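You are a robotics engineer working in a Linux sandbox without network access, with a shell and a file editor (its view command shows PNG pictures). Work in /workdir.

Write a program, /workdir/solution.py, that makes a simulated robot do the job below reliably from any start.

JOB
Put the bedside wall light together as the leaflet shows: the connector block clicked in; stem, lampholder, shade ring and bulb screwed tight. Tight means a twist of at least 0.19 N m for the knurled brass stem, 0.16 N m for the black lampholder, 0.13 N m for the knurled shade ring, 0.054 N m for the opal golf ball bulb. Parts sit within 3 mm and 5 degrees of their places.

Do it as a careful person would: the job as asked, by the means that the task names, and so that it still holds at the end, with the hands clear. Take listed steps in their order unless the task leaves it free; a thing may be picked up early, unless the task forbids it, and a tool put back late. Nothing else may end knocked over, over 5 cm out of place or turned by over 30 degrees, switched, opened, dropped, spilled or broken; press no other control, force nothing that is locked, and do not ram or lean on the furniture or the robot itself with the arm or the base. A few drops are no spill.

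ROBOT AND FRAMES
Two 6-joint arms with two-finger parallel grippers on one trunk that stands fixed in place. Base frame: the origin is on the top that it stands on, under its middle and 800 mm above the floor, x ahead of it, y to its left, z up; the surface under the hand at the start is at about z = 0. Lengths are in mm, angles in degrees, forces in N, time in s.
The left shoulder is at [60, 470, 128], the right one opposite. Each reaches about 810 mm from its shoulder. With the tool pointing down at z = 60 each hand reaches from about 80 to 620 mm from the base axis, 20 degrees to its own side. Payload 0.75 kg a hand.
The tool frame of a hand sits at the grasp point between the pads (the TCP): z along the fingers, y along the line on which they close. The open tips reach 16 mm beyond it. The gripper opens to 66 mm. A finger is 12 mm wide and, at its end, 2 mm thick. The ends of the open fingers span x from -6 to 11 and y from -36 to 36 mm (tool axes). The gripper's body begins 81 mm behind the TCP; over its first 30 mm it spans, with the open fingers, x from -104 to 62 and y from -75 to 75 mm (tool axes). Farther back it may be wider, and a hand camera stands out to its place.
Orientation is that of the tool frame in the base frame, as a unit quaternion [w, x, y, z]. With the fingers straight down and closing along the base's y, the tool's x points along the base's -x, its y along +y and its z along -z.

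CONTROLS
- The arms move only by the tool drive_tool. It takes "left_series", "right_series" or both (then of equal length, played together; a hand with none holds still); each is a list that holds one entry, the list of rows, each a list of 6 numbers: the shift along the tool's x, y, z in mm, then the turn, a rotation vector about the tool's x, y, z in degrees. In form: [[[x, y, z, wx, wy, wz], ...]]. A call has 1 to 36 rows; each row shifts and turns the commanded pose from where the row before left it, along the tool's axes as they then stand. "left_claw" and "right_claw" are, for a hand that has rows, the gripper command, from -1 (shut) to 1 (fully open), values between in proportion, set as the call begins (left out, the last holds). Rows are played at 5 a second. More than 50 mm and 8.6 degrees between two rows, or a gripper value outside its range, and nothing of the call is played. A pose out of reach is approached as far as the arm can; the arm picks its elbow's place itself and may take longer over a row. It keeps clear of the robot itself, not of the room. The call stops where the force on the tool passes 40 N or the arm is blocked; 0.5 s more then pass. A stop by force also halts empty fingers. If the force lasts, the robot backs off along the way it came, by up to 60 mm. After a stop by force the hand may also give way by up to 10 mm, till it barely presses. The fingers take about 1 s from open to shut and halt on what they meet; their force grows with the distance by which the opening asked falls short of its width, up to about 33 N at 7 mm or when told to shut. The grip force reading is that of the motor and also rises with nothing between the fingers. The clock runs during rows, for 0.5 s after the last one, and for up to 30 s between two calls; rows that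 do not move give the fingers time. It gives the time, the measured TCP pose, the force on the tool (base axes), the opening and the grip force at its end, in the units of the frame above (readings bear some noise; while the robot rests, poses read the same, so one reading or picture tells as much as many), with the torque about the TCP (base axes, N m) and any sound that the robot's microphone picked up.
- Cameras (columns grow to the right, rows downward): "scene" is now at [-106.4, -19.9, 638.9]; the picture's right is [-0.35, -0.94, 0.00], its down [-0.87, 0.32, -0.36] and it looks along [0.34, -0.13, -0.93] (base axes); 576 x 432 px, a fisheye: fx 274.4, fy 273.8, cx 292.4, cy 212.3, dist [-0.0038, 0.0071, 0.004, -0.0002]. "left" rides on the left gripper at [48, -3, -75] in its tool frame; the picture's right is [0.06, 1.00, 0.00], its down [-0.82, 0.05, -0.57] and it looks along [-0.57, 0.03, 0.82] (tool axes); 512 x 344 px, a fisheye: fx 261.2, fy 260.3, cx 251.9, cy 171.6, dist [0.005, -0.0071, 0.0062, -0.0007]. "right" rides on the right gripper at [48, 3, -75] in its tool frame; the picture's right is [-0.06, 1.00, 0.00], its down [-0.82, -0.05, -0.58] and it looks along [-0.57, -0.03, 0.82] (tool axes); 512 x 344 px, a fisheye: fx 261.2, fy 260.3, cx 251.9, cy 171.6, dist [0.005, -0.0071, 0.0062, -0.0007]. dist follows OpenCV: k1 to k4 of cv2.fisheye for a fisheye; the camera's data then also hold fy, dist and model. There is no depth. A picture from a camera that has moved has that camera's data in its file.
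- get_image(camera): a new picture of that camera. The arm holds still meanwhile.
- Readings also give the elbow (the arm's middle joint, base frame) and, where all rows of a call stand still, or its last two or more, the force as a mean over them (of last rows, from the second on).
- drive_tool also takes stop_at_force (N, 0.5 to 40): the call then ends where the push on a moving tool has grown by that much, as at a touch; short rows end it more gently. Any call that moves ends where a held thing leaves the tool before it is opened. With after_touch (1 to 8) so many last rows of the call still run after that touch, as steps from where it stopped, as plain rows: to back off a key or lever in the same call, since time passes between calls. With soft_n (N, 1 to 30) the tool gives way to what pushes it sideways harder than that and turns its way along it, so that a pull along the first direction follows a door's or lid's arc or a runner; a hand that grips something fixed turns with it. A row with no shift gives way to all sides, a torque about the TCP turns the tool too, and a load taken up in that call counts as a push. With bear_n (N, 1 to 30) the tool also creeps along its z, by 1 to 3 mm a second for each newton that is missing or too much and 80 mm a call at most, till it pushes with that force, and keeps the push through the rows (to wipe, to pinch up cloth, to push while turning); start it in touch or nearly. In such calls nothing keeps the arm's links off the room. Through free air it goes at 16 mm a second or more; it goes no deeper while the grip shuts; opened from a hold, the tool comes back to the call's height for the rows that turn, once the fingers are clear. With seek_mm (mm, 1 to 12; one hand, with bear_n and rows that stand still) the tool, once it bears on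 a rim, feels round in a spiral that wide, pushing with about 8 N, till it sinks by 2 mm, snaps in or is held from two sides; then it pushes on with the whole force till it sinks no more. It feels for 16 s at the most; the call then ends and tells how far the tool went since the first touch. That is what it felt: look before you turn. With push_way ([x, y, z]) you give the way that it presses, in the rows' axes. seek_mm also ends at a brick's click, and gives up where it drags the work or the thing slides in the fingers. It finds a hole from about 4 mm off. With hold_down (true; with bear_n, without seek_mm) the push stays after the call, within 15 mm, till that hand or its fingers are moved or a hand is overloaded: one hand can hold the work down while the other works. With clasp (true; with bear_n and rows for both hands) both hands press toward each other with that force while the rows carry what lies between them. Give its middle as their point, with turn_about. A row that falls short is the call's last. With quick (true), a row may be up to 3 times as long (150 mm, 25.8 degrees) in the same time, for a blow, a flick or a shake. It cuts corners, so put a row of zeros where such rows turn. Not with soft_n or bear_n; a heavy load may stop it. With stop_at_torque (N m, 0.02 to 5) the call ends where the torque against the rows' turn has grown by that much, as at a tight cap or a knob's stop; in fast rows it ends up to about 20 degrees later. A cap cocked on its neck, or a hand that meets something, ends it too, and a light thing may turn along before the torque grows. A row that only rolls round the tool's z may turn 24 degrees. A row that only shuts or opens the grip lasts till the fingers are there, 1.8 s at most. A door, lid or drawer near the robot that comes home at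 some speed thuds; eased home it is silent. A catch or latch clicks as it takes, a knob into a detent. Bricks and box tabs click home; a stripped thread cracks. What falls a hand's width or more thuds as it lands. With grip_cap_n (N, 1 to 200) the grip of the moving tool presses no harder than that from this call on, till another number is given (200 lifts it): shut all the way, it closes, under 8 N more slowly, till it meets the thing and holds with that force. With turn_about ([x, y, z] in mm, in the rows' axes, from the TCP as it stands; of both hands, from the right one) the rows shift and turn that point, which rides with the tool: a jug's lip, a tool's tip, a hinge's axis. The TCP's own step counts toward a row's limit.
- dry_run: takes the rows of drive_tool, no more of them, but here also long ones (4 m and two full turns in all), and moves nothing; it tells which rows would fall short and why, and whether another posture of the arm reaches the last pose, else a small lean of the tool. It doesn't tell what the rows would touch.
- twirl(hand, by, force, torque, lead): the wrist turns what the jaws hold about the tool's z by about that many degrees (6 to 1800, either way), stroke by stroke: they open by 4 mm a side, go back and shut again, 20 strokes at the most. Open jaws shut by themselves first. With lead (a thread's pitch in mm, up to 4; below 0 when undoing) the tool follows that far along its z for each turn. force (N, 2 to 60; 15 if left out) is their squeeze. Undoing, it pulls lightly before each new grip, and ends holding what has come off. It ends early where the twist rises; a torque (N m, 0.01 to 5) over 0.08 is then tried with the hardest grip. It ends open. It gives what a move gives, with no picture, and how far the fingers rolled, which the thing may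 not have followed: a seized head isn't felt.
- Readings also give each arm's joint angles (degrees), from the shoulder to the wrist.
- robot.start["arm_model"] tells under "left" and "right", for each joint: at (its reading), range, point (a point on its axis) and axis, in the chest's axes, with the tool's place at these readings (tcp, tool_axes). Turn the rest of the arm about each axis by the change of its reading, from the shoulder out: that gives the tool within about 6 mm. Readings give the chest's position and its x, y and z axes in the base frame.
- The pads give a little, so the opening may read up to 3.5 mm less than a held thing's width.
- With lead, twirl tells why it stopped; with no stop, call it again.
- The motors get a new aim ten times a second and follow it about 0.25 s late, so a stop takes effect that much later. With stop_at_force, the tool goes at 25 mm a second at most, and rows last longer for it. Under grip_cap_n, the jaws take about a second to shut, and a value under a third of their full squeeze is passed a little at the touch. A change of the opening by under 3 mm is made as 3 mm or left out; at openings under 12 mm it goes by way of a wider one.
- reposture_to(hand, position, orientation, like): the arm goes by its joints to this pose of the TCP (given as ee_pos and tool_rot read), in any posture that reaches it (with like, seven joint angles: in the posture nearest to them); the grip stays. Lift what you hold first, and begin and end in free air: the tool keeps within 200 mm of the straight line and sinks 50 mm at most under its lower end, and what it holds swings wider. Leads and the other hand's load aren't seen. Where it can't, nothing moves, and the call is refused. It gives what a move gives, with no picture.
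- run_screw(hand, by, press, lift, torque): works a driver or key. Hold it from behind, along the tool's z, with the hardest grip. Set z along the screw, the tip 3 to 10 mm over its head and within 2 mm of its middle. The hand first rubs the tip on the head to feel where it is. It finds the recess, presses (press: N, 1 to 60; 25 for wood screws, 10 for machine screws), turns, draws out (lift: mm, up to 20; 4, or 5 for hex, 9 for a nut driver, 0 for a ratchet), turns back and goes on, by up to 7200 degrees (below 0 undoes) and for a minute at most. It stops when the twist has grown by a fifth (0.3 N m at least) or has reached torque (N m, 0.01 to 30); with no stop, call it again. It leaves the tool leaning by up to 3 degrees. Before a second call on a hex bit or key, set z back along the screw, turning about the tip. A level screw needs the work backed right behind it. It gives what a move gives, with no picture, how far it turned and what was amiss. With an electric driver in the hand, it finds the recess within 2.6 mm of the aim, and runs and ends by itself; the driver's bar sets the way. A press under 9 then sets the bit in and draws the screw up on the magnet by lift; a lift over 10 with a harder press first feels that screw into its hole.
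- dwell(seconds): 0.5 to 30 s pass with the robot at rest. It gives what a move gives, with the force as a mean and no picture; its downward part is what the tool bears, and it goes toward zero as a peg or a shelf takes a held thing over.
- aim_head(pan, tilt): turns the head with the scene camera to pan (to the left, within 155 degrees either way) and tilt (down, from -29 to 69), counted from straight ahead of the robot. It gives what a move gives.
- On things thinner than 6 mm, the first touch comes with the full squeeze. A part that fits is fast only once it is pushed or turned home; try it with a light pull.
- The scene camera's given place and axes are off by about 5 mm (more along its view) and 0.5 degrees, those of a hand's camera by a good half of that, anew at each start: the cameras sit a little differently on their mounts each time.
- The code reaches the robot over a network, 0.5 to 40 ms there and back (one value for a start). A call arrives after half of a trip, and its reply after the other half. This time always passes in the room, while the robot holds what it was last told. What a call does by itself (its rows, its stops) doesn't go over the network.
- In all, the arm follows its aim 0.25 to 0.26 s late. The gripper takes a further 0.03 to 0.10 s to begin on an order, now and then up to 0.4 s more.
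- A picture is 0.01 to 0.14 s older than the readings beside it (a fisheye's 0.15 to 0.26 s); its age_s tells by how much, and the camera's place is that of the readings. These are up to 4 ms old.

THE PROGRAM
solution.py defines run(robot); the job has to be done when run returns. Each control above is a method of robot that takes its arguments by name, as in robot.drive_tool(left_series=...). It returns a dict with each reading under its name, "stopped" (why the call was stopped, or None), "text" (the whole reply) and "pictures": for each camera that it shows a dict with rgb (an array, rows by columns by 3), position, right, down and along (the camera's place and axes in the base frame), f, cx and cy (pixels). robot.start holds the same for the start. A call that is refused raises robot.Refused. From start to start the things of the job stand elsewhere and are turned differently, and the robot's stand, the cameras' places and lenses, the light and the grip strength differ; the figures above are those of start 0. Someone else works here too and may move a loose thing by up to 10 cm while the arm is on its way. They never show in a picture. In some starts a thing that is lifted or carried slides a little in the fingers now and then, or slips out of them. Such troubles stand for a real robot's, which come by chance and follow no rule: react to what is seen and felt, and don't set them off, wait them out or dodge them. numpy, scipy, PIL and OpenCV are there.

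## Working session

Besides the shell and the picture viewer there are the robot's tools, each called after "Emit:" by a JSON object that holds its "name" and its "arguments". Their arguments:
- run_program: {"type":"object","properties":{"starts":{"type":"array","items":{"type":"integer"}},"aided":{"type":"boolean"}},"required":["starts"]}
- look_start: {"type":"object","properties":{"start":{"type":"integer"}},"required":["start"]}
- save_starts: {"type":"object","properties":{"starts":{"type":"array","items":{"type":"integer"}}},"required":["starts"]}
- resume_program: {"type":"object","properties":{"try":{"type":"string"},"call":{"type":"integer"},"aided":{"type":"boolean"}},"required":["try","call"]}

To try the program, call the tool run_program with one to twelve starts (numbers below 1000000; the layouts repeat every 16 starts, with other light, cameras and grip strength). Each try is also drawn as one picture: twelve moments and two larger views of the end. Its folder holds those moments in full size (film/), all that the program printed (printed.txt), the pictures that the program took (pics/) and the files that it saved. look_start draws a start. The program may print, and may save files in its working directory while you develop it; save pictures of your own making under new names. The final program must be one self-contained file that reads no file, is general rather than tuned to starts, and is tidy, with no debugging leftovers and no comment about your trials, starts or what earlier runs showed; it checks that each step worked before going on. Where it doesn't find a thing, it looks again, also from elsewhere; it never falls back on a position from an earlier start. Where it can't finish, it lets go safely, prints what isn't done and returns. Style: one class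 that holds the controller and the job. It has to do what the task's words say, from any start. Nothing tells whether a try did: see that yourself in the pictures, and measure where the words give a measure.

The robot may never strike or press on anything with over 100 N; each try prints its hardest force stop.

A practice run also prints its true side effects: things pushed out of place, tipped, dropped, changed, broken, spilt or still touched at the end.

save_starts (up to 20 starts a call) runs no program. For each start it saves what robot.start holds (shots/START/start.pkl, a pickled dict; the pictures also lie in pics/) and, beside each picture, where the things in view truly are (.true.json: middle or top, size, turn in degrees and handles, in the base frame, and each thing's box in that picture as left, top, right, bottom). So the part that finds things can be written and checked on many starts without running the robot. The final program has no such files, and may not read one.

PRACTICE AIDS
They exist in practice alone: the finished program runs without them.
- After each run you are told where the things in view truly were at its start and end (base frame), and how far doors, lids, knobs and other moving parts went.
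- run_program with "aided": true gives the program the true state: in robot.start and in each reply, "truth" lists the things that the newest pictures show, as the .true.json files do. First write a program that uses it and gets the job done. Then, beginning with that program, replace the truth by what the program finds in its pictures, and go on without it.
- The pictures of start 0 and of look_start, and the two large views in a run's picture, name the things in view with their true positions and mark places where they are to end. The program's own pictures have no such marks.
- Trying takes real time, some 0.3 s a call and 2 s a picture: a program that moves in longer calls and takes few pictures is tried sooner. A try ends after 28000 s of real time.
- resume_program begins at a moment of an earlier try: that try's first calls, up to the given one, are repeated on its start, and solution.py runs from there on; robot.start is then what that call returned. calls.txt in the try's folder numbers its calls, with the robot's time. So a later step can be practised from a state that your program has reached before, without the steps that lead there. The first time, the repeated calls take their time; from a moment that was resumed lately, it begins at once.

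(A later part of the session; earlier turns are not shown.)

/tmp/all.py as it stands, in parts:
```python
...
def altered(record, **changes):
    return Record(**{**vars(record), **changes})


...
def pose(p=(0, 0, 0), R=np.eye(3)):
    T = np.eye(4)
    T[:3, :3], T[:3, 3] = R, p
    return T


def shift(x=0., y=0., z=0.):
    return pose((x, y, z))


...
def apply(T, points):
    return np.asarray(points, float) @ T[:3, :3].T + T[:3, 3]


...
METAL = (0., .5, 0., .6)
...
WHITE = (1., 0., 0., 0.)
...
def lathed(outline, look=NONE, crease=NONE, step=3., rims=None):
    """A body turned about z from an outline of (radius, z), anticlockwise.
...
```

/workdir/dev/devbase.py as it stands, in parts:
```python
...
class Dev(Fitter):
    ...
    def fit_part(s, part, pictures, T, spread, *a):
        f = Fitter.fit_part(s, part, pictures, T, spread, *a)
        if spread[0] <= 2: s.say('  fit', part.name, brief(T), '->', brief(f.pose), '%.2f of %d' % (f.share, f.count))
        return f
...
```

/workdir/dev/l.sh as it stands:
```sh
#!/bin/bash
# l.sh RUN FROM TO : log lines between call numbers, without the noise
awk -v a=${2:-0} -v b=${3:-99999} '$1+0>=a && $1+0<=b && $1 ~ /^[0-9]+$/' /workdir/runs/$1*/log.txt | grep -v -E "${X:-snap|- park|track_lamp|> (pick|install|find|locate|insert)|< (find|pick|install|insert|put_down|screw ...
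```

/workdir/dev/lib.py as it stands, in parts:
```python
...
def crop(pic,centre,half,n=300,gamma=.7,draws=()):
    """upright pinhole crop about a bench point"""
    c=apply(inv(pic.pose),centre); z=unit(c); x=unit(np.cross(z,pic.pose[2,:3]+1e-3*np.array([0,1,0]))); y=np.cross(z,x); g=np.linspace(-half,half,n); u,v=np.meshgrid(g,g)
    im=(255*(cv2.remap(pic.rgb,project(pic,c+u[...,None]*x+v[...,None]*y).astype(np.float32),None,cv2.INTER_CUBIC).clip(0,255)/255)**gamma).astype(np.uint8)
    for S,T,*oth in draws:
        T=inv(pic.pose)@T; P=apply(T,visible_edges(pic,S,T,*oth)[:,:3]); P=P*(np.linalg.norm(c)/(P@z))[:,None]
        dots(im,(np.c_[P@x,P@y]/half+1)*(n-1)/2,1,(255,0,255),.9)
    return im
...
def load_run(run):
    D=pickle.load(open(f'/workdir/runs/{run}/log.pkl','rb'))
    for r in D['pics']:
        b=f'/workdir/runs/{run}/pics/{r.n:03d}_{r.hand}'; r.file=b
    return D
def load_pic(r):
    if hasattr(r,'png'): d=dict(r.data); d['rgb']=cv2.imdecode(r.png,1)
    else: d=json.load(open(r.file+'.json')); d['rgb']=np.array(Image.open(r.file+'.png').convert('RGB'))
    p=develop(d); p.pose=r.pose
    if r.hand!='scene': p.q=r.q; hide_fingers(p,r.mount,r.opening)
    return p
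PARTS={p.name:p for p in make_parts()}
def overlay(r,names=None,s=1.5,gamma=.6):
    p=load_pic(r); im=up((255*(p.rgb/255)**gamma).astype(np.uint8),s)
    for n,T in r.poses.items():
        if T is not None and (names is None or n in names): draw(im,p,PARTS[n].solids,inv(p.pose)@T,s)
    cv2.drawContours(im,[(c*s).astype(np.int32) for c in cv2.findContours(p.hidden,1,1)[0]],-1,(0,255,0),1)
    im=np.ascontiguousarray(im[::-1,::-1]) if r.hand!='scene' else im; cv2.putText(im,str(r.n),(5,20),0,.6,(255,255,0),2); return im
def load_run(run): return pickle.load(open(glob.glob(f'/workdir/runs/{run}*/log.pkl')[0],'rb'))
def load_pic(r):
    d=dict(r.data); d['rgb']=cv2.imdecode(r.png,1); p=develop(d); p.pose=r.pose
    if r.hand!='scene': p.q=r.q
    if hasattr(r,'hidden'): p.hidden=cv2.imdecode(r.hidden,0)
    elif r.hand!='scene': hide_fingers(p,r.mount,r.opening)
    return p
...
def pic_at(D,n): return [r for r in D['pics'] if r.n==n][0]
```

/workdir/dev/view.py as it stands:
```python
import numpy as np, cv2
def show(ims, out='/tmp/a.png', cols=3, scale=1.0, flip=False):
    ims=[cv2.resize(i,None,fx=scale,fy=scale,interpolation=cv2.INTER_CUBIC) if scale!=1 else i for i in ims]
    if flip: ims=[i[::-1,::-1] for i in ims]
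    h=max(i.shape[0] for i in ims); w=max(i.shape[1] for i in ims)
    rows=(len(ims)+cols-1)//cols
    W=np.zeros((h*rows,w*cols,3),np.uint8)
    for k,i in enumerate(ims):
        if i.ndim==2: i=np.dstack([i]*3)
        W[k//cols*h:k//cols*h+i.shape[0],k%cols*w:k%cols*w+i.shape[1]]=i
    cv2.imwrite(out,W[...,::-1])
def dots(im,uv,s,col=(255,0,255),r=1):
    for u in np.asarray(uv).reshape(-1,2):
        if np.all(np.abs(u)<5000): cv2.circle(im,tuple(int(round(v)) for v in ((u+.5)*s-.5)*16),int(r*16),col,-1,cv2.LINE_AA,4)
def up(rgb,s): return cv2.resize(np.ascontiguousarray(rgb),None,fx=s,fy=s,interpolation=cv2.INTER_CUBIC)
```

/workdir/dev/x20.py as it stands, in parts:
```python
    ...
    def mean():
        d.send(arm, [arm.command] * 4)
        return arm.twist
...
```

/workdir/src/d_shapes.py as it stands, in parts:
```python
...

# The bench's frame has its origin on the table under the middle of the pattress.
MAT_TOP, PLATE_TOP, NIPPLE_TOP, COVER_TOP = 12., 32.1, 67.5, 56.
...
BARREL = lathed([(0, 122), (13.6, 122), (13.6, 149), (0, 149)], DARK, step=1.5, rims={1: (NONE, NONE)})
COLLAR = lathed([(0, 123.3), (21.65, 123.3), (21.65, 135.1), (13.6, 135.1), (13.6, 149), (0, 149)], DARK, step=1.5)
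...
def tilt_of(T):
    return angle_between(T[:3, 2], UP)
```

```bash
cd /workdir; cat src/*.py > /workdir/good_v1.py; X='snap|- park|track_lamp|> (pick|install|find|locate|insert|fit)|< (find|pick|install|insert|put_down|screw|fit)|- (withdraw|survey|release|shut)|  fit |confirm' dev/l.sh 024 402 700 | cut -c1-190
```

```text
 407 832 < locate True shade ring: mine [1.0 -313.3 18.7] t0.0 ERR [0.0 -0.3 -0.3] t0 y-8 
 407 832 - choose_move move(right tilt 0 w 43 final True <[1.0 -313.3 12.2] t0.0 h30> -> <[0.0 0.0 122.2] t0.0 h60>) 
 419 852 - measure_held fit(0.77 of 119 x[0.2 0.4 -0.0 0.0 -0.5 -0.0]) shade ring: mine [0.3 -316.4 47.2] t0.8 ERR [-0.7 -2.4 0.2] t0 y-8 grip <[0.6 0.3 23.8] t179.5 h180> 
 422 864 - measure_held fit(0.62 of 120 x[0.2 -0.3 -0.0 -0.0 -0.8 -0.0]) shade ring: mine [-2.2 0.5 171.6] t0.6 ERR [0.8 -2.5 0.6] t1 y-169 grip <[0.7 0.0 23.8] t178.7 h180> 
 422 864 - carry [r [-3.0 -0.2 188.9] t1 r-165 foot [-2.3 0.5 165.2] t0.6 o41.2 F[-3.3 -8.2 -1.7] tw-0.01] 
 426 868 - hover [r [-1.0 -1.0 176.2] t1 r-165 foot [-0.1 -0.1 152.4] t0.1 o40.9 F[-1.0 -0.5 -3.5] tw-0.04] 
 427 870 - lower <[1.0 0.6 149.4] t0.9 h-130> [r [-0.1 -0.7 173.1] t2 r-165 foot [1.0 0.6 149.4] t0.9 o41.2 F[1.2 5.2 1.9] tw-0.02] 
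 429 872 - measure_held fit(0.59 of 121 x[-0.2 -0.4 -0.0 -0.0 0.1 -0.0]) shade ring: mine [-0.7 1.5 161.3] t0.5 ERR [-0.7 -0.5 0.3] t0 y-169 grip <[0.5 -0.4 23.8] t178.8 h180> 
 433 875 - hover [r [-0.1 -1.4 174.9] t1 r-165 foot [0.4 -0.5 151.1] t0.3 o41.2 F[5.6 13.7 2.3] tw-0.00] 
 434 877 - lower <[0.2 -0.1 144.4] t0.2 h-130> [r [-0.3 -1.2 168.1] t1 r-165 foot [0.2 -0.1 144.4] t0.2 o41.2 F[1.3 4.0 -0.9] tw0.00] 
 435 880 - lower <[0.6 -0.9 130.1] t0.1 h-131> [r [0.2 -1.9 153.8] t1 r-165 foot [0.6 -0.9 130.1] t0.1 o40.9 F[0.3 2.6 5.3] tw0.02] 
 436 883 > screw right shade ring
 445 895 - regrip [r [-0.7 -0.6 151.0] t0 r-165 o41.9 F[4.1 6.2 0.7] tw0.03] shade ring: mine [0.0 0.0 136.3] t0.0 ERR [0.0 0.0 -0.7] t0 y-170 
 447 902 - stroke False [r [-0.4 -1.5 148.8] t0 r164 o41.9 F[3.3 6.6 0.2] tw0.01] 
 454 914 - regrip [r [0.1 -0.4 151.5] t0 r-165 o41.9 F[-3.3 -4.2 1.6] tw-0.01] shade ring: mine [0.0 0.0 134.4] t0.0 ERR [0.0 0.0 0.4] t0 y-139 
 456 922 - stroke False [r [-0.0 0.2 149.2] t0 r164 o41.5 F[-2.4 -4.6 1.4] tw0.03] 
 464 936 - regrip [r [-0.1 -0.4 149.5] t0 r-165 o41.5 F[2.6 6.1 -0.6] tw-0.01] shade ring: mine [0.0 0.0 132.3] t0.0 ERR [0.0 0.0 0.3] t0 y-111 
 466 949 - stroke False [r [-0.7 -2.0 148.6] t0 r80 o41.5 F[1.1 1.8 0.3] tw0.03] 
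 472 960 - regrip [r [0.8 -0.2 148.9] t0 r-165 o41.2 F[0.3 -1.6 4.7] tw-0.01] shade ring: mine [0.0 0.0 130.6] t0.0 ERR [0.0 0.0 -0.4] t0 y4 
 474 961 !! stopped in row 36 (right hand): the torque grew by the amount asked; the commanded pose is now the measured one | None
 474 973 - stroke True [r [-1.1 -0.0 143.7] t0 r70 o41.2 F[2.9 5.9 6.1] tw-0.10] 
 481 985 - regrip [r [0.1 -0.7 147.4] t0 r-165 o41.9 F[-1.4 -1.4 2.8] tw0.03] shade ring: mine [0.0 0.0 129.0] t0.0 ERR [0.0 0.0 -0.0] t0 y131 
 483 987 !! stopped in row 11 (right hand): the torque grew by the amount asked; the commanded pose is now the measured one | None
 483 992 roll to -137.0 at -158.3 tw 0.03
 483 992 - tighten True [r [0.2 -0.6 147.3] t0 r-158 o40.9 F[2.3 5.7 5.5] tw0.03] 
 487 998 == MARK inspect shade ring
 487 998 > inspect shade ring
 491 1008 < inspect True shade ring: mine [0.2 0.5 128.2] t0.7 ERR [0.2 0.5 -0.8] t0 y123 
 491 1008 == MARK find bulb
 497 1022 < locate True bulb: mine [108.8 -313.2 30.2] t72.2 ERR [-0.2 0.8 0.2] t72 y172 
 497 1022 - choose_move move(right tilt 85 w 45 final True <[73.2 -321.2 18.6] t72.2 h13> -> <[0.0 0.0 131.0] t0.0 h-30>) 
 510 1048 - measure_held fit(0.67 of 87 x[-0.0 -0.5 0.1 -0.3 0.3 0.5]) bulb: mine [107.7 -314.1 57.5] t72.6 ERR [-0.3 0.9 0.5] t72 y176 grip <[-52.3 -1.3 10.1] t95.4 h1> 
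 513 1063 - measure_held fit(0.40 of 81 x[-1.2 0.4 -1.1 0.4 2.9 0.4]) bulb: mine [-1.9 -0.1 198.1] t2.1 ERR [-0.9 0.9 0.1] t5 y-20 grip <[-53.4 -1.3 11.7] t98.2 h1> 
 513 1063 - carry [r [2.2 -2.1 214.1] t84 r67 foot [-3.3 0.2 159.8] t2.1 o42.8 F[-8.0 -7.6 -0.9] tw-0.03] 
 516 1066 - measure_held fit(0.47 of 144 x[0.2 -0.0 -1.0 0.1 1.1 0.3]) bulb: mine [-1.0 -0.2 198.8] t3.2 ERR [0.0 -0.2 -0.2] t5 y-20 grip <[-53.1 -1.6 11.7] t99.3 h2> 
 519 1068 - measure_held fit(0.43 of 148 x[0.1 0.5 0.1 0.6 -0.1 0.1]) bulb: mine [0.4 1.1 191.2] t0.2 ERR [0.4 0.1 0.2] t2 y-20 grip <[-53.0 -1.3 11.7] t99.2 h2> 
 521 1071 - hover [r [2.8 -1.7 204.4] t81 r65 foot [0.4 -0.0 150.2] t0.2 o42.8 F[9.5 9.1 -2.1] tw-0.00] 
 522 1073 - lower <[-0.5 -0.8 146.9] t0.2 h-30> [r [1.8 -2.8 201.1] t81 r64 foot [-0.5 -0.8 146.9] t0.2 o42.8 F[-0.5 0.2 2.0] tw-0.01] 
 524 1073 - measure_held fit(0.39 of 140 x[0.3 -0.1 -0.1 -0.2 0.2 -0.2]) bulb: mine [-0.6 -0.9 185.4] t0.3 ERR [0.4 0.1 0.4] t2 y-21 grip <[-52.7 -1.2 11.8] t99.4 h2> 
 527 1075 - measure_held fit(0.44 of 148 x[-0.6 0.0 0.3 0.2 -0.1 0.4]) bulb: mine [0.2 -0.7 192.6] t0.6 ERR [0.2 0.3 -0.4] t1 y-21 grip <[-53.3 -1.6 12.0] t99.2 h2> 
 529 1078 - hover [r [2.6 -1.8 206.4] t81 r65 foot [-0.2 -0.1 151.8] t0.3 o42.8 F[2.6 1.5 1.8] tw-0.01] 
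 530 1080 - lower <[0.1 0.4 145.7] t0.4 h-30> [r [2.6 -1.2 200.3] t80 r64 foot [0.1 0.4 145.7] t0.4 o42.8 F[2.1 0.7 2.7] tw-0.01] 
 532 1080 - measure_held fit(0.36 of 141 x[0.7 -0.3 -0.4 -0.6 0.3 -0.7]) bulb: mine [-0.0 0.5 184.8] t0.6 ERR [-0.0 0.5 0.8] t1 y-21 grip <[-52.6 -1.1 11.9] t99.5 h1> 
 535 1082 - measure_held fit(0.43 of 146 x[-0.1 0.2 -0.0 0.4 -0.1 0.4]) bulb: mine [0.8 0.6 194.2] t0.6 ERR [-0.2 0.6 0.2] t1 y-21 grip <[-52.7 -1.3 11.8] t99.4 h2> 
 536 1084 - hover [r [4.0 -1.7 206.0] t81 r66 foot [1.6 -0.0 152.0] t0.1 o42.8 F[0.0 -0.1 2.2] tw0.02] 
 537 1086 - lower <[1.2 -0.3 144.7] t0.1 h-30> [r [3.6 -2.1 198.7] t81 r64 foot [1.2 -0.3 144.7] t0.1 o42.8 F[1.1 1.0 2.8] tw-0.03] 
 539 1086 - measure_held fit(0.33 of 126 x[0.2 -0.3 -0.3 -0.8 0.9 -1.1]) bulb: mine [1.2 -0.3 183.3] t1.5 ERR [0.2 0.7 1.3] t1 y-21 grip <[-52.4 -0.6 12.3] t100.3 h0> 
 541 1091 - lower <[-0.1 0.4 140.3] t0.7 h-30> [r [2.3 -1.5 194.1] t80 r65 foot [-0.1 0.4 140.3] t0.7 o42.8 F[-7.6 -9.2 3.9] tw0.05] 
 545 1097 == MARK inspect bulb
 545 1097 > inspect bulb
 549 1105 < inspect True bulb: mine [-0.5 -0.6 178.8] t0.4 ERR [-0.5 -0.6 0.8] t0 y-20 
 549 1105 > reach_thread bulb
 555 1123 < reach_thread right 
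 555 1123 > screw right bulb
 557 1133 - stroke False [r [-1.0 -1.4 197.0] t0 r165 o43.7 F[0.4 1.1 -1.8] tw0.05] 
 564 1146 - regrip [r [0.9 -0.2 194.6] t0 r-165 o43.4 F[-0.1 -1.0 2.8] tw0.02] bulb: mine [0.0 0.0 176.2] t0.0 ERR [0.0 0.0 0.2] t0 y10 
 566 1156 - stroke False [r [1.3 -0.4 190.1] t0 r165 o41.9 F[1.2 3.4 -4.8] tw0.02] 
 573 1169 - regrip [r [-0.1 -0.2 194.9] t0 r-165 o43.7 F[1.3 1.7 -1.3] tw0.02] bulb: mine [0.0 0.0 173.6] t0.0 ERR [0.0 0.0 0.6] t0 y42 
 575 1183 - stroke False [r [-1.8 -0.4 194.7] t1 r80 o44.0 F[-1.1 -1.2 -0.8] tw0.02] 
 581 1193 - regrip [r [1.5 0.4 191.3] t0 r-165 o43.4 F[-2.7 -6.3 0.6] tw0.04] bulb: mine [0.0 0.0 171.7] t0.0 ERR [0.0 0.0 0.7] t0 y159 
 583 1194 !! stopped in row 33 (right hand): the torque grew by the amount asked; the commanded pose is now the measured one | None
 583 1204 - stroke True [r [0.7 -2.1 189.9] t0 r48 o43.4 F[0.5 5.1 0.4] tw-0.08] 
 589 1214 - regrip [r [1.4 0.8 194.6] t1 r-166 o44.0 F[2.2 4.6 5.7] tw-0.04] bulb: mine [0.0 0.0 170.1] t0.0 ERR [-0.0 0.0 0.1] t0 y-54 
 591 1216 !! stopped in row 7 (right hand): the torque grew by the amount asked; the commanded pose is now the measured one | None
 591 1219 roll to -137.8 at -161.7 tw -0.06
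 591 1219 - tighten True [r [0.4 1.4 194.6] t1 r-162 o43.4 F[2.1 6.5 6.2] tw-0.06] 
 595 1226 == MARK inspect bulb
 595 1226 > inspect bulb
 599 1237 < inspect True bulb: mine [-0.7 -0.4 170.7] t0.8 ERR [-0.7 -0.4 0.7] t0 y-58 
 600 1240 cpu 16.377457996
```

View /workdir/runs/024_start0/film.png

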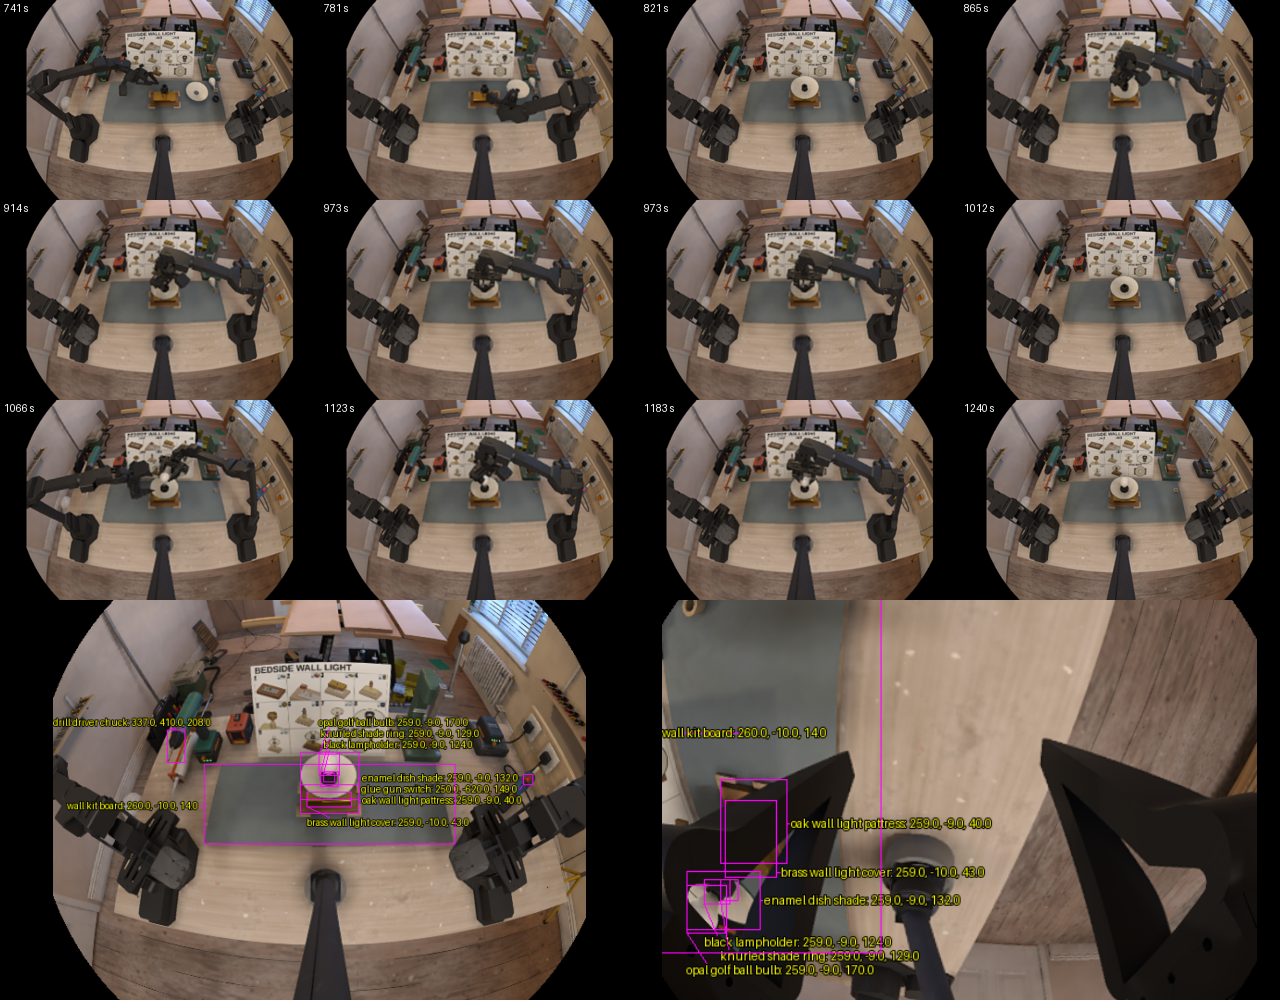

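```bash
cd /workdir
X=zzz dev/l.sh 024 402 550 | grep snap | cut -c1-100 | head -14; cat > /tmp/t.py <<'E'
exec(open('dev/lib.py').read())
D=load_run('024')
print([ (r.n,r.hand) for r in D['pics'] if r.n>505])
ims=[overlay(pic_at(D,n),['none'],s=1.6,gamma=.8) for n in (510,518,519,561)]
show(ims,cols=2)
E
python3 /tmp/t.py
```

```text
 405 826 . snap right [-40.8 -328.6 159.3] sd [3.6 2.4] [6.0 -3.4] False
 407 832 . snap right [43.6 -318.0 159.5] sd [3.6 2.4] [6.0 -3.4] False
 409 836 . snap right [6.1 -86.9 254.4] SIGHT sd [3.3 2.0] [5.7 -5.3] True
 411 841 . snap right [-43.9 -331.0 156.1] sd [3.3 2.0] [5.7 -5.3] True
 414 844 . snap right [-46.7 -334.1 123.0] sd [3.3 2.0] [5.7 -5.3] True
 419 852 . snap right [-45.3 -335.1 139.6] sd [3.3 2.0] [5.7 -5.3] True
 422 864 . snap right [32.7 33.1 264.8] sd [3.3 2.0] [5.7 -5.3] True
 429 872 . snap right [34.2 32.3 255.1] SIGHT sd [3.3 2.0] [5.3 -3.8] True
 440 887 . snap right [35.8 30.8 229.9] sd [3.6 2.5] [5.3 -3.8] False
 451 908 . snap right [35.0 32.4 226.0] sd [3.6 2.5] [5.3 -3.8] False
 460 928 . snap right [37.5 33.1 223.5] sd [3.6 2.5] [5.3 -3.8] False
 470 954 . snap right [37.4 30.9 224.9] sd [3.6 2.5] [5.3 -3.8] False
 478 978 . snap right [35.7 34.2 218.7] sd [3.6 2.5] [5.3 -3.8] False
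 489 1004 . snap right [-85.4 -77.6 223.8] SIGHT sd [3.3 2.0] [5.1 -3.4] False
[(510, 'right'), (513, 'right'), (514, 'right'), (516, 'left'), (518, 'right'), (519, 'left'), (523, 'right'), (524, 'left'), (526, 'right'), (527, 'left'), (531, 'right'), (532, 'left'), (534, 'right'), (535, 'left'), (538, 'right'), (539, 'left'), (547, 'right'), (549, 'right'), (561, 'right'), (570, 'right'), (579, 'right'), (587, 'right'), (597, 'right'), (599, 'right')]
```

View /tmp/a.png

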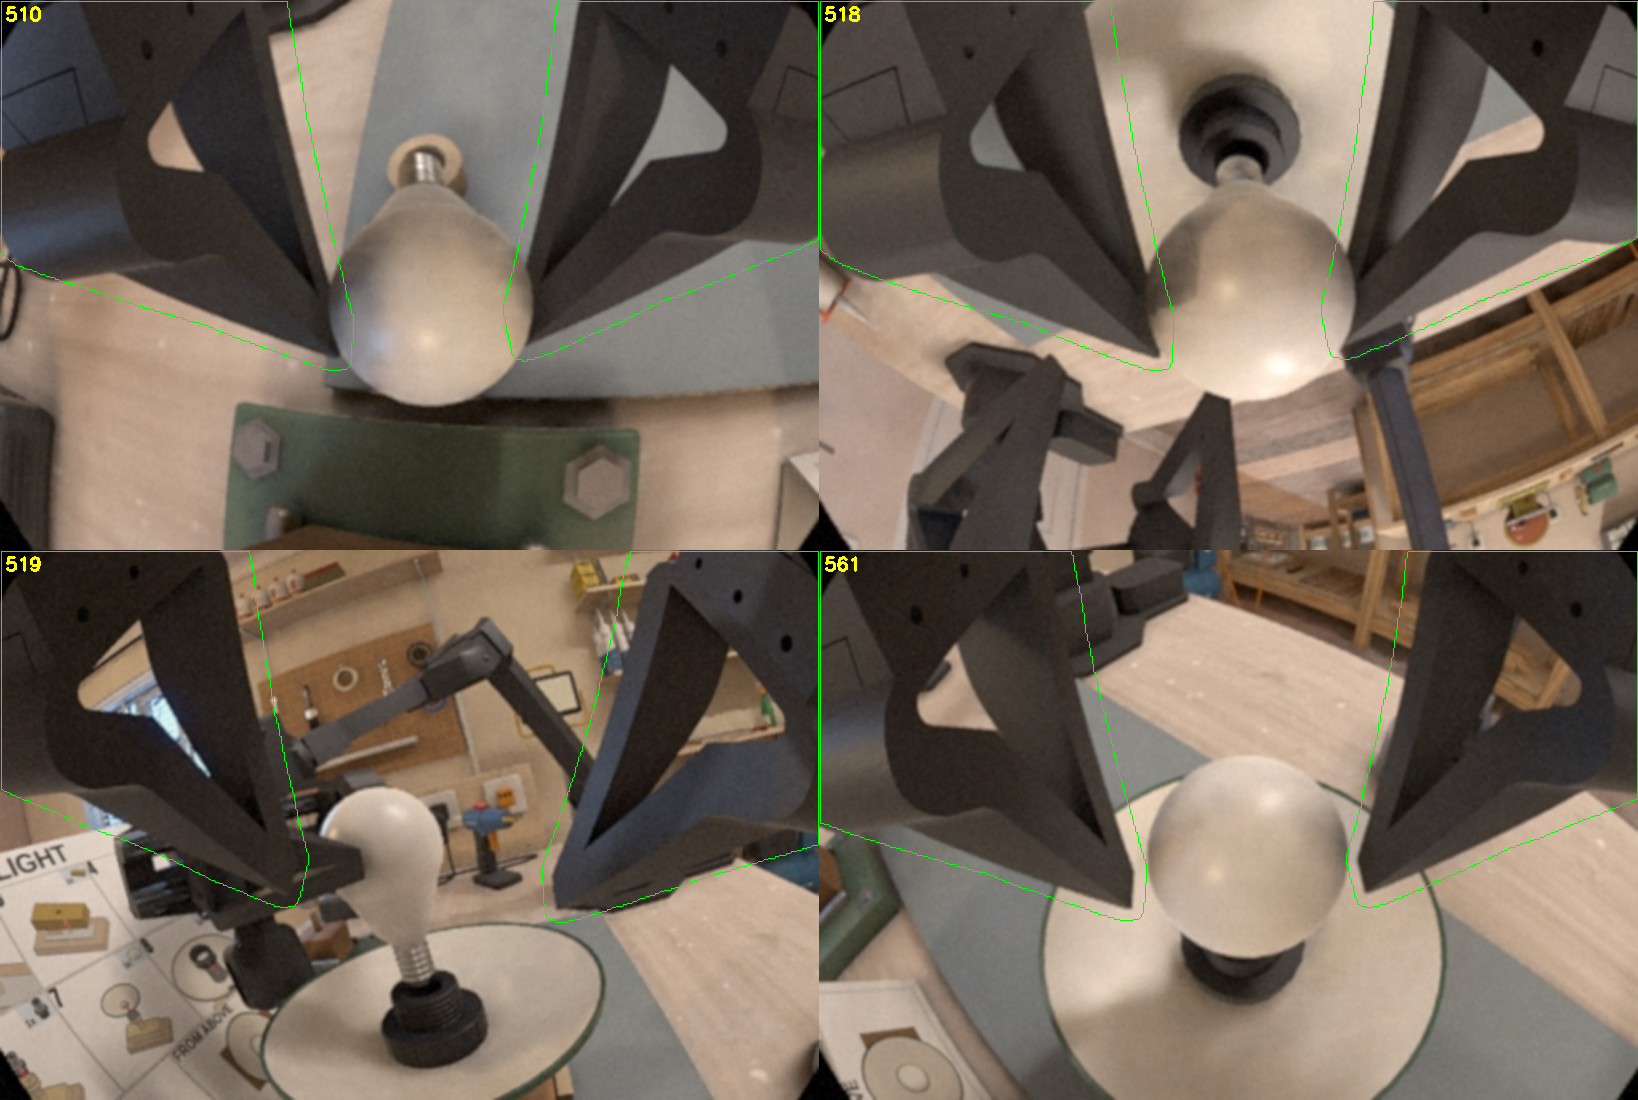

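```bash
cd /workdir && cat > /tmp/t.py <<'E'
exec(open('dev/lib.py').read())
D=load_run('024')
arc = np.radians(np.arange(-15, 90, 15))
globe = [(0, 19), (7.2, 19), (11, 24), (13.6, 30), (15.9, 36), (19.2, 42), *zip(22.6 * np.cos(arc), 54 + 22.6 * np.sin(arc)), (0, 76.6)]
def truth(r):
    t=r.truth; pt=[v for k,v in t.items() if k.endswith('pattress')][0]; b=[v for k,v in t.items() if k.endswith('bulb')][0]
    return np.array(b['centre'])-np.r_[pt['centre'][:2],0], b['tilt']
groups=[(495,497),(510,),(513,),(514,516),(518,519),(523,524),(526,527),(531,532),(534,535),(538,539),(547,549),(597,599)]
nums=[r.n for r in D['pics']]
for look,cap in ((WHITE,METAL),((0,0,0,1),(0,.5,0,1)),((0,0,0,1.8),(0,0,0,1.5)),((.4,0,0,1.6),(0,0,0,1.5))):
    b=altered(PARTS['bulb'],solids=[lathed(globe, look, step=2), lathed([(0, 0), (3.3, 0), (6.3, 3), (6.3, 19), (0, 19)], cap, step=2)])
    out=[];err=[]
    for g in groups:
        rs=[pic_at(D,n) for n in g]; nxt=D['pics'][min(nums.index(g[-1])+1,len(nums)-1)]
        T=rs[0].poses['bulb']
        if g[0]==495: T=rs[1].poses['bulb']
        if g[0]==547: T=shift(z=140)
        if g[0]==597: T=shift(z=132)
        f=fit_part(b,[load_pic(r) for r in rs],T,(2,2,2,4,4,4),[(PARTS[k].solids,P) for k,P in rs[0].poses.items() if k!='bulb'],(8,5,3,2,2))
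        t,tilt=truth(rs[-1]); out.append(f.share); err.append(np.r_[apply(f.pose,b.middle)-t,tilt_of(f.pose)-tilt])
    print(look,np.round(out,2)); print('   mean',np.mean(err,0),'sd',np.std(err,0))
r=pic_at(D,409); p=load_pic(r)
print(p.pose[:3,3])
ims=[crop(p,(0,0,138),30,500,.5,[([BARREL],np.eye(4))])]
r=pic_at(D,429); p=load_pic(r); ims.append(crop(p,(0,0,148),36,500,.5,[([BARREL],np.eye(4))]))
r=pic_at(D,489); p=load_pic(r); ims.append(crop(p,(0,0,138),30,500,.5,[([BARREL],np.eye(4))]))
show(ims,cols=3)
E
time python3 /tmp/t.py
```

```text
(1.0, 0.0, 0.0, 0.0) [0.84 0.67 0.4  0.49 0.47 0.43 0.48 0.44 0.48 0.41 0.61 0.61]
   mean [-0.1   0.4   0.54 -0.5 ] sd [0.37 0.48 0.46 1.09]
(0, 0, 0, 1) [0.84 0.69 0.67 0.65 0.61 0.61 0.62 0.62 0.63 0.61 0.66 0.65]
   mean [-0.12  0.37  0.51 -0.6 ] sd [0.29 0.43 0.41 0.94]
(0, 0, 0, 1.8) [0.84 0.74 0.71 0.7  0.66 0.67 0.68 0.68 0.67 0.67 0.76 0.74]
   mean [-0.13  0.38  0.5  -0.6 ] sd [0.28 0.42 0.41 0.93]
(0.4, 0, 0, 1.6) [0.84 0.78 0.7  0.69 0.66 0.67 0.68 0.68 0.66 0.67 0.74 0.73]
   mean [-0.14  0.39  0.5  -0.62] sd [0.28 0.43 0.41 0.93]
[  6.14 -86.87 254.39]
real	0m2.845s
user	0m2.965s
sys	0m0.067s
```

View /tmp/a.png

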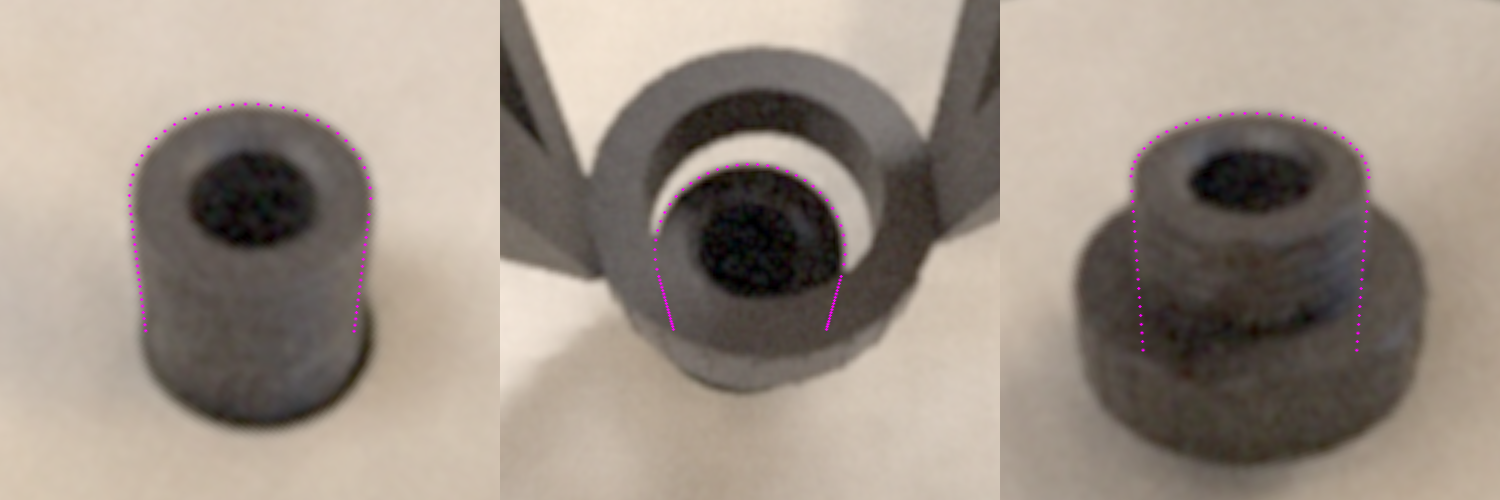

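```bash
cd /workdir && for r in 021_start0 021_start1 021_start5 021_start8; do echo $r; X=zzz dev/l.sh $r 0 999 | grep -E "> insert|- lower|< inspect|- stroke|- tighten" | sed -E 's/\[[lr] \[.*foot//; s/ F\[/ F[/' | cut -c1-125 | awk '/> insert/{print $0; n=0; next} /stroke/{n++; next} {print}' | grep -A7 -E "insert.*(stem|lampholder)" | grep -v "^--" | cut -c1-110; done
```

```text
021_start0
 154 314 > insert left stem <[-0.0 -0.0 56.0] t0.0 h92>
 163 331 - lower <[0.3 0.8 63.4] t0.2 h92>  [0.3 0.8 63.4] t0.2 o23.6 F[-0.3 1.4 1.7] tw0.01] 
 215 441 - tighten True [l [0.4 0.4 89.8] t0 r-140 o23.6 F[1.6 -5.8 2.9] tw-0.06] 
 223 455 < inspect True stem: mine [-0.1 0.2 83.7] t1.9 ERR [-0.1 0.2 0.7] t0 y-168 
 240 495 > insert left cup <[0.0 0.0 96.0] t0.0 h-75>
 245 503 - lower <[0.5 0.9 101.9] t0.3 h-75>  [0.5 0.9 101.9] t0.3 o42.5 F[0.9 -2.7 2.9] tw-0.02] 
 246 505 - lower <[0.2 0.9 96.3] t0.1 h-75>  [0.2 0.9 96.3] t0.1 o42.5 F[3.3 -10.8 3.5] tw-0.04] 
 254 517 < inspect True cup: mine [0.3 1.1 104.5] t0.4 ERR [0.3 1.1 0.5] t0 y-38 
 295 604 > insert left lampholder <[0.0 0.0 99.0] t0.0 h93>
 302 620 - lower <[0.2 -0.5 108.7] t0.4 h93>  [0.2 -0.5 108.7] t0.4 o26.4 F[5.4 -12.8 2.3] tw-0.04] 
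 308 627 - lower <[0.2 -0.2 106.0] t0.1 h93>  [0.2 -0.2 106.0] t0.1 o26.4 F[4.9 -11.9 -0.3] tw-0.01] 
 357 726 - tighten True [l [0.4 0.7 147.4] t0 r-164 o26.0 F[3.0 -6.1 5.8] tw-0.19] 
 365 741 < inspect True lampholder: mine [-0.7 0.2 124.6] t0.7 ERR [-0.7 0.2 0.6] t0 y-17 
021_start1
 176 367 > insert right stem <[-0.0 0.0 56.0] t0.0 h-138>
 182 380 - lower <[0.3 -0.6 65.2] t0.2 h-138>  [0.3 -0.6 65.2] t0.2 o23.6 F[2.3 1.2 2.0] tw0.04] 
 186 385 - lower <[0.3 0.0 65.5] t0.4 h-138>  [0.3 0.0 65.5] t0.4 o23.6 F[0.9 2.6 3.4] tw-0.02] 
 194 393 - lower <[0.8 0.4 69.0] t0.2 h-138>  [0.8 0.4 69.0] t0.2 o23.6 F[-0.2 -2.4 9.4] tw0.01] 
 198 398 - lower <[0.8 0.8 66.0] t0.5 h-138>  [0.8 0.8 66.0] t0.5 o23.6 F[1.5 0.0 3.5] tw0.02] 
 202 402 - lower <[0.8 -1.0 66.8] t0.2 h-138>  [0.8 -1.0 66.8] t0.2 o23.6 F[-0.3 2.3 2.0] tw0.02] 
 207 408 - lower <[0.8 2.6 70.3] t0.6 h-138>  [0.8 2.6 70.3] t0.6 o23.6 F[3.0 4.4 17.1] tw-0.02] 
 210 412 - lower <[0.7 0.2 68.1] t0.6 h-138>  [0.7 0.2 68.1] t0.6 o23.6 F[6.0 8.6 1.2] tw-0.00] 
 343 679 > insert right lampholder <[0.0 0.0 99.0] t0.0 h-138>
 348 692 - lower <[0.4 -0.7 106.2] t0.2 h-139>  [0.4 -0.7 106.2] t0.2 o26.4 F[4.9 6.0 2.5] tw0.01] 
 398 793 - tighten True [r [-1.7 -0.5 146.9] t0 r-157 o26.0 F[-1.2 -2.5 -3.5] tw-0.09] 
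 406 807 < inspect True lampholder: mine [-0.3 -0.4 125.0] t0.4 ERR [-0.3 -0.4 1.0] t0 y-40 
021_start5
 282 484 > insert left stem <[0.0 -0.0 56.0] t0.0 h105>
 291 502 - lower <[0.8 -1.1 65.4] t0.6 h105>  [0.8 -1.1 65.4] t0.6 o23.8 F[-0.6 1.5 1.8] tw0.00] 
 298 510 - lower <[0.5 -1.3 66.6] t0.3 h105>  [0.5 -1.3 66.6] t0.3 o23.8 F[2.7 -1.6 11.1] tw0.04] 
 303 516 - lower <[0.6 -0.5 65.5] t0.3 h105>  [0.6 -0.5 65.5] t0.3 o23.8 F[-0.1 -1.6 2.7] tw0.03] 
 309 522 - lower <[-0.8 0.1 67.1] t0.4 h105>  [-0.8 0.1 67.1] t0.4 o23.8 F[1.3 0.4 6.1] tw-0.00] 
 314 528 - lower <[0.3 -1.6 64.0] t0.1 h105>  [0.3 -1.6 64.0] t0.1 o23.8 F[0.7 -1.1 2.5] tw-0.01] 
 360 622 - tighten True [l [-0.5 -0.7 90.5] t0 r-164 o23.8 F[0.2 0.7 -0.4] tw0.01] 
 368 636 < inspect True stem: mine [-0.2 -0.3 83.4] t1.1 ERR [-0.2 -0.3 0.4] t0 y10 
 467 820 > insert left lampholder <[0.0 -0.0 99.0] t0.0 h106>
 474 838 - lower <[-0.3 0.4 106.3] t0.2 h106>  [-0.3 0.4 106.3] t0.2 o26.0 F[1.8 -3.0 3.1] tw-0.01] 
 519 935 - tighten True [l [-0.4 -0.3 148.4] t0 r-159 o25.8 F[-2.0 2.6 0.4] tw-0.00] 
 527 949 < inspect True lampholder: mine [-0.5 0.5 124.5] t1.5 ERR [-0.5 0.5 0.5] t0 y-38 
021_start8
 136 287 > insert left stem <[0.0 0.0 56.0] t0.0 h102>
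 145 305 - lower <[0.1 -0.1 66.7] t0.1 h102>  [0.1 -0.1 66.7] t0.1 o23.8 F[1.1 -3.0 10.3] tw-0.01] 
 150 311 - lower <[0.1 -0.4 65.5] t0.3 h102>  [0.1 -0.4 65.5] t0.3 o23.8 F[0.2 -0.5 1.9] tw0.02] 
 158 320 - lower <[-0.7 1.0 60.7] t0.8 h101>  [-0.7 1.0 60.7] t0.8 o23.8 F[-4.3 6.5 0.6] tw0.04] 
 219 441 - tighten True [l [-0.7 -0.0 89.1] t0 r-158 o23.5 F[-2.4 2.7 -0.2] tw0.03] 
 227 454 < inspect True stem: mine [-0.3 -0.5 84.5] t2.3 ERR [-0.3 -0.5 1.5] t0 y-7 
 245 491 > insert left cup <[0.0 0.0 96.0] t0.0 h-60>
 252 501 - lower <[0.3 -0.5 105.9] t0.3 h-60>  [0.3 -0.5 105.9] t0.3 o41.8 F[1.4 -3.5 3.2] tw-0.01] 
 328 648 > insert left lampholder <[0.0 0.0 99.0] t0.0 h102>
 334 662 - lower <[-0.2 -0.8 109.5] t0.4 h102>  [-0.2 -0.8 109.5] t0.4 o26.5 F[5.0 -11.9 5.0] tw-0.00] 
 341 670 - lower <[-0.8 -0.7 109.4] t0.3 h102>  [-0.8 -0.7 109.4] t0.3 o26.2 F[5.2 -8.9 8.6] tw0.01] 
 346 676 - lower <[1.2 -0.2 111.5] t0.7 h102>  [1.2 -0.2 111.5] t0.7 o26.2 F[5.3 -7.0 1.4] tw-0.00] 
 350 681 - lower <[-1.7 0.2 105.5] t0.1 h102>  [-1.7 0.2 105.5] t0.1 o26.5 F[2.3 -5.2 9.2] tw0.02] 
 400 785 - tighten True [l [-1.1 0.5 146.3] t0 r-152 o26.5 F[-4.9 8.4 0.1] tw-0.01] 
 408 798 < inspect True lampholder: mine [-2.5 1.4 125.5] t1.4 ERR [-2.5 1.4 1.5] t0 y-115 
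 441 850 - tighten True [l [0.3 0.6 146.0] t0 r-156 o26.5 F[-3.6 7.2 -6.3] tw0.03] 
```

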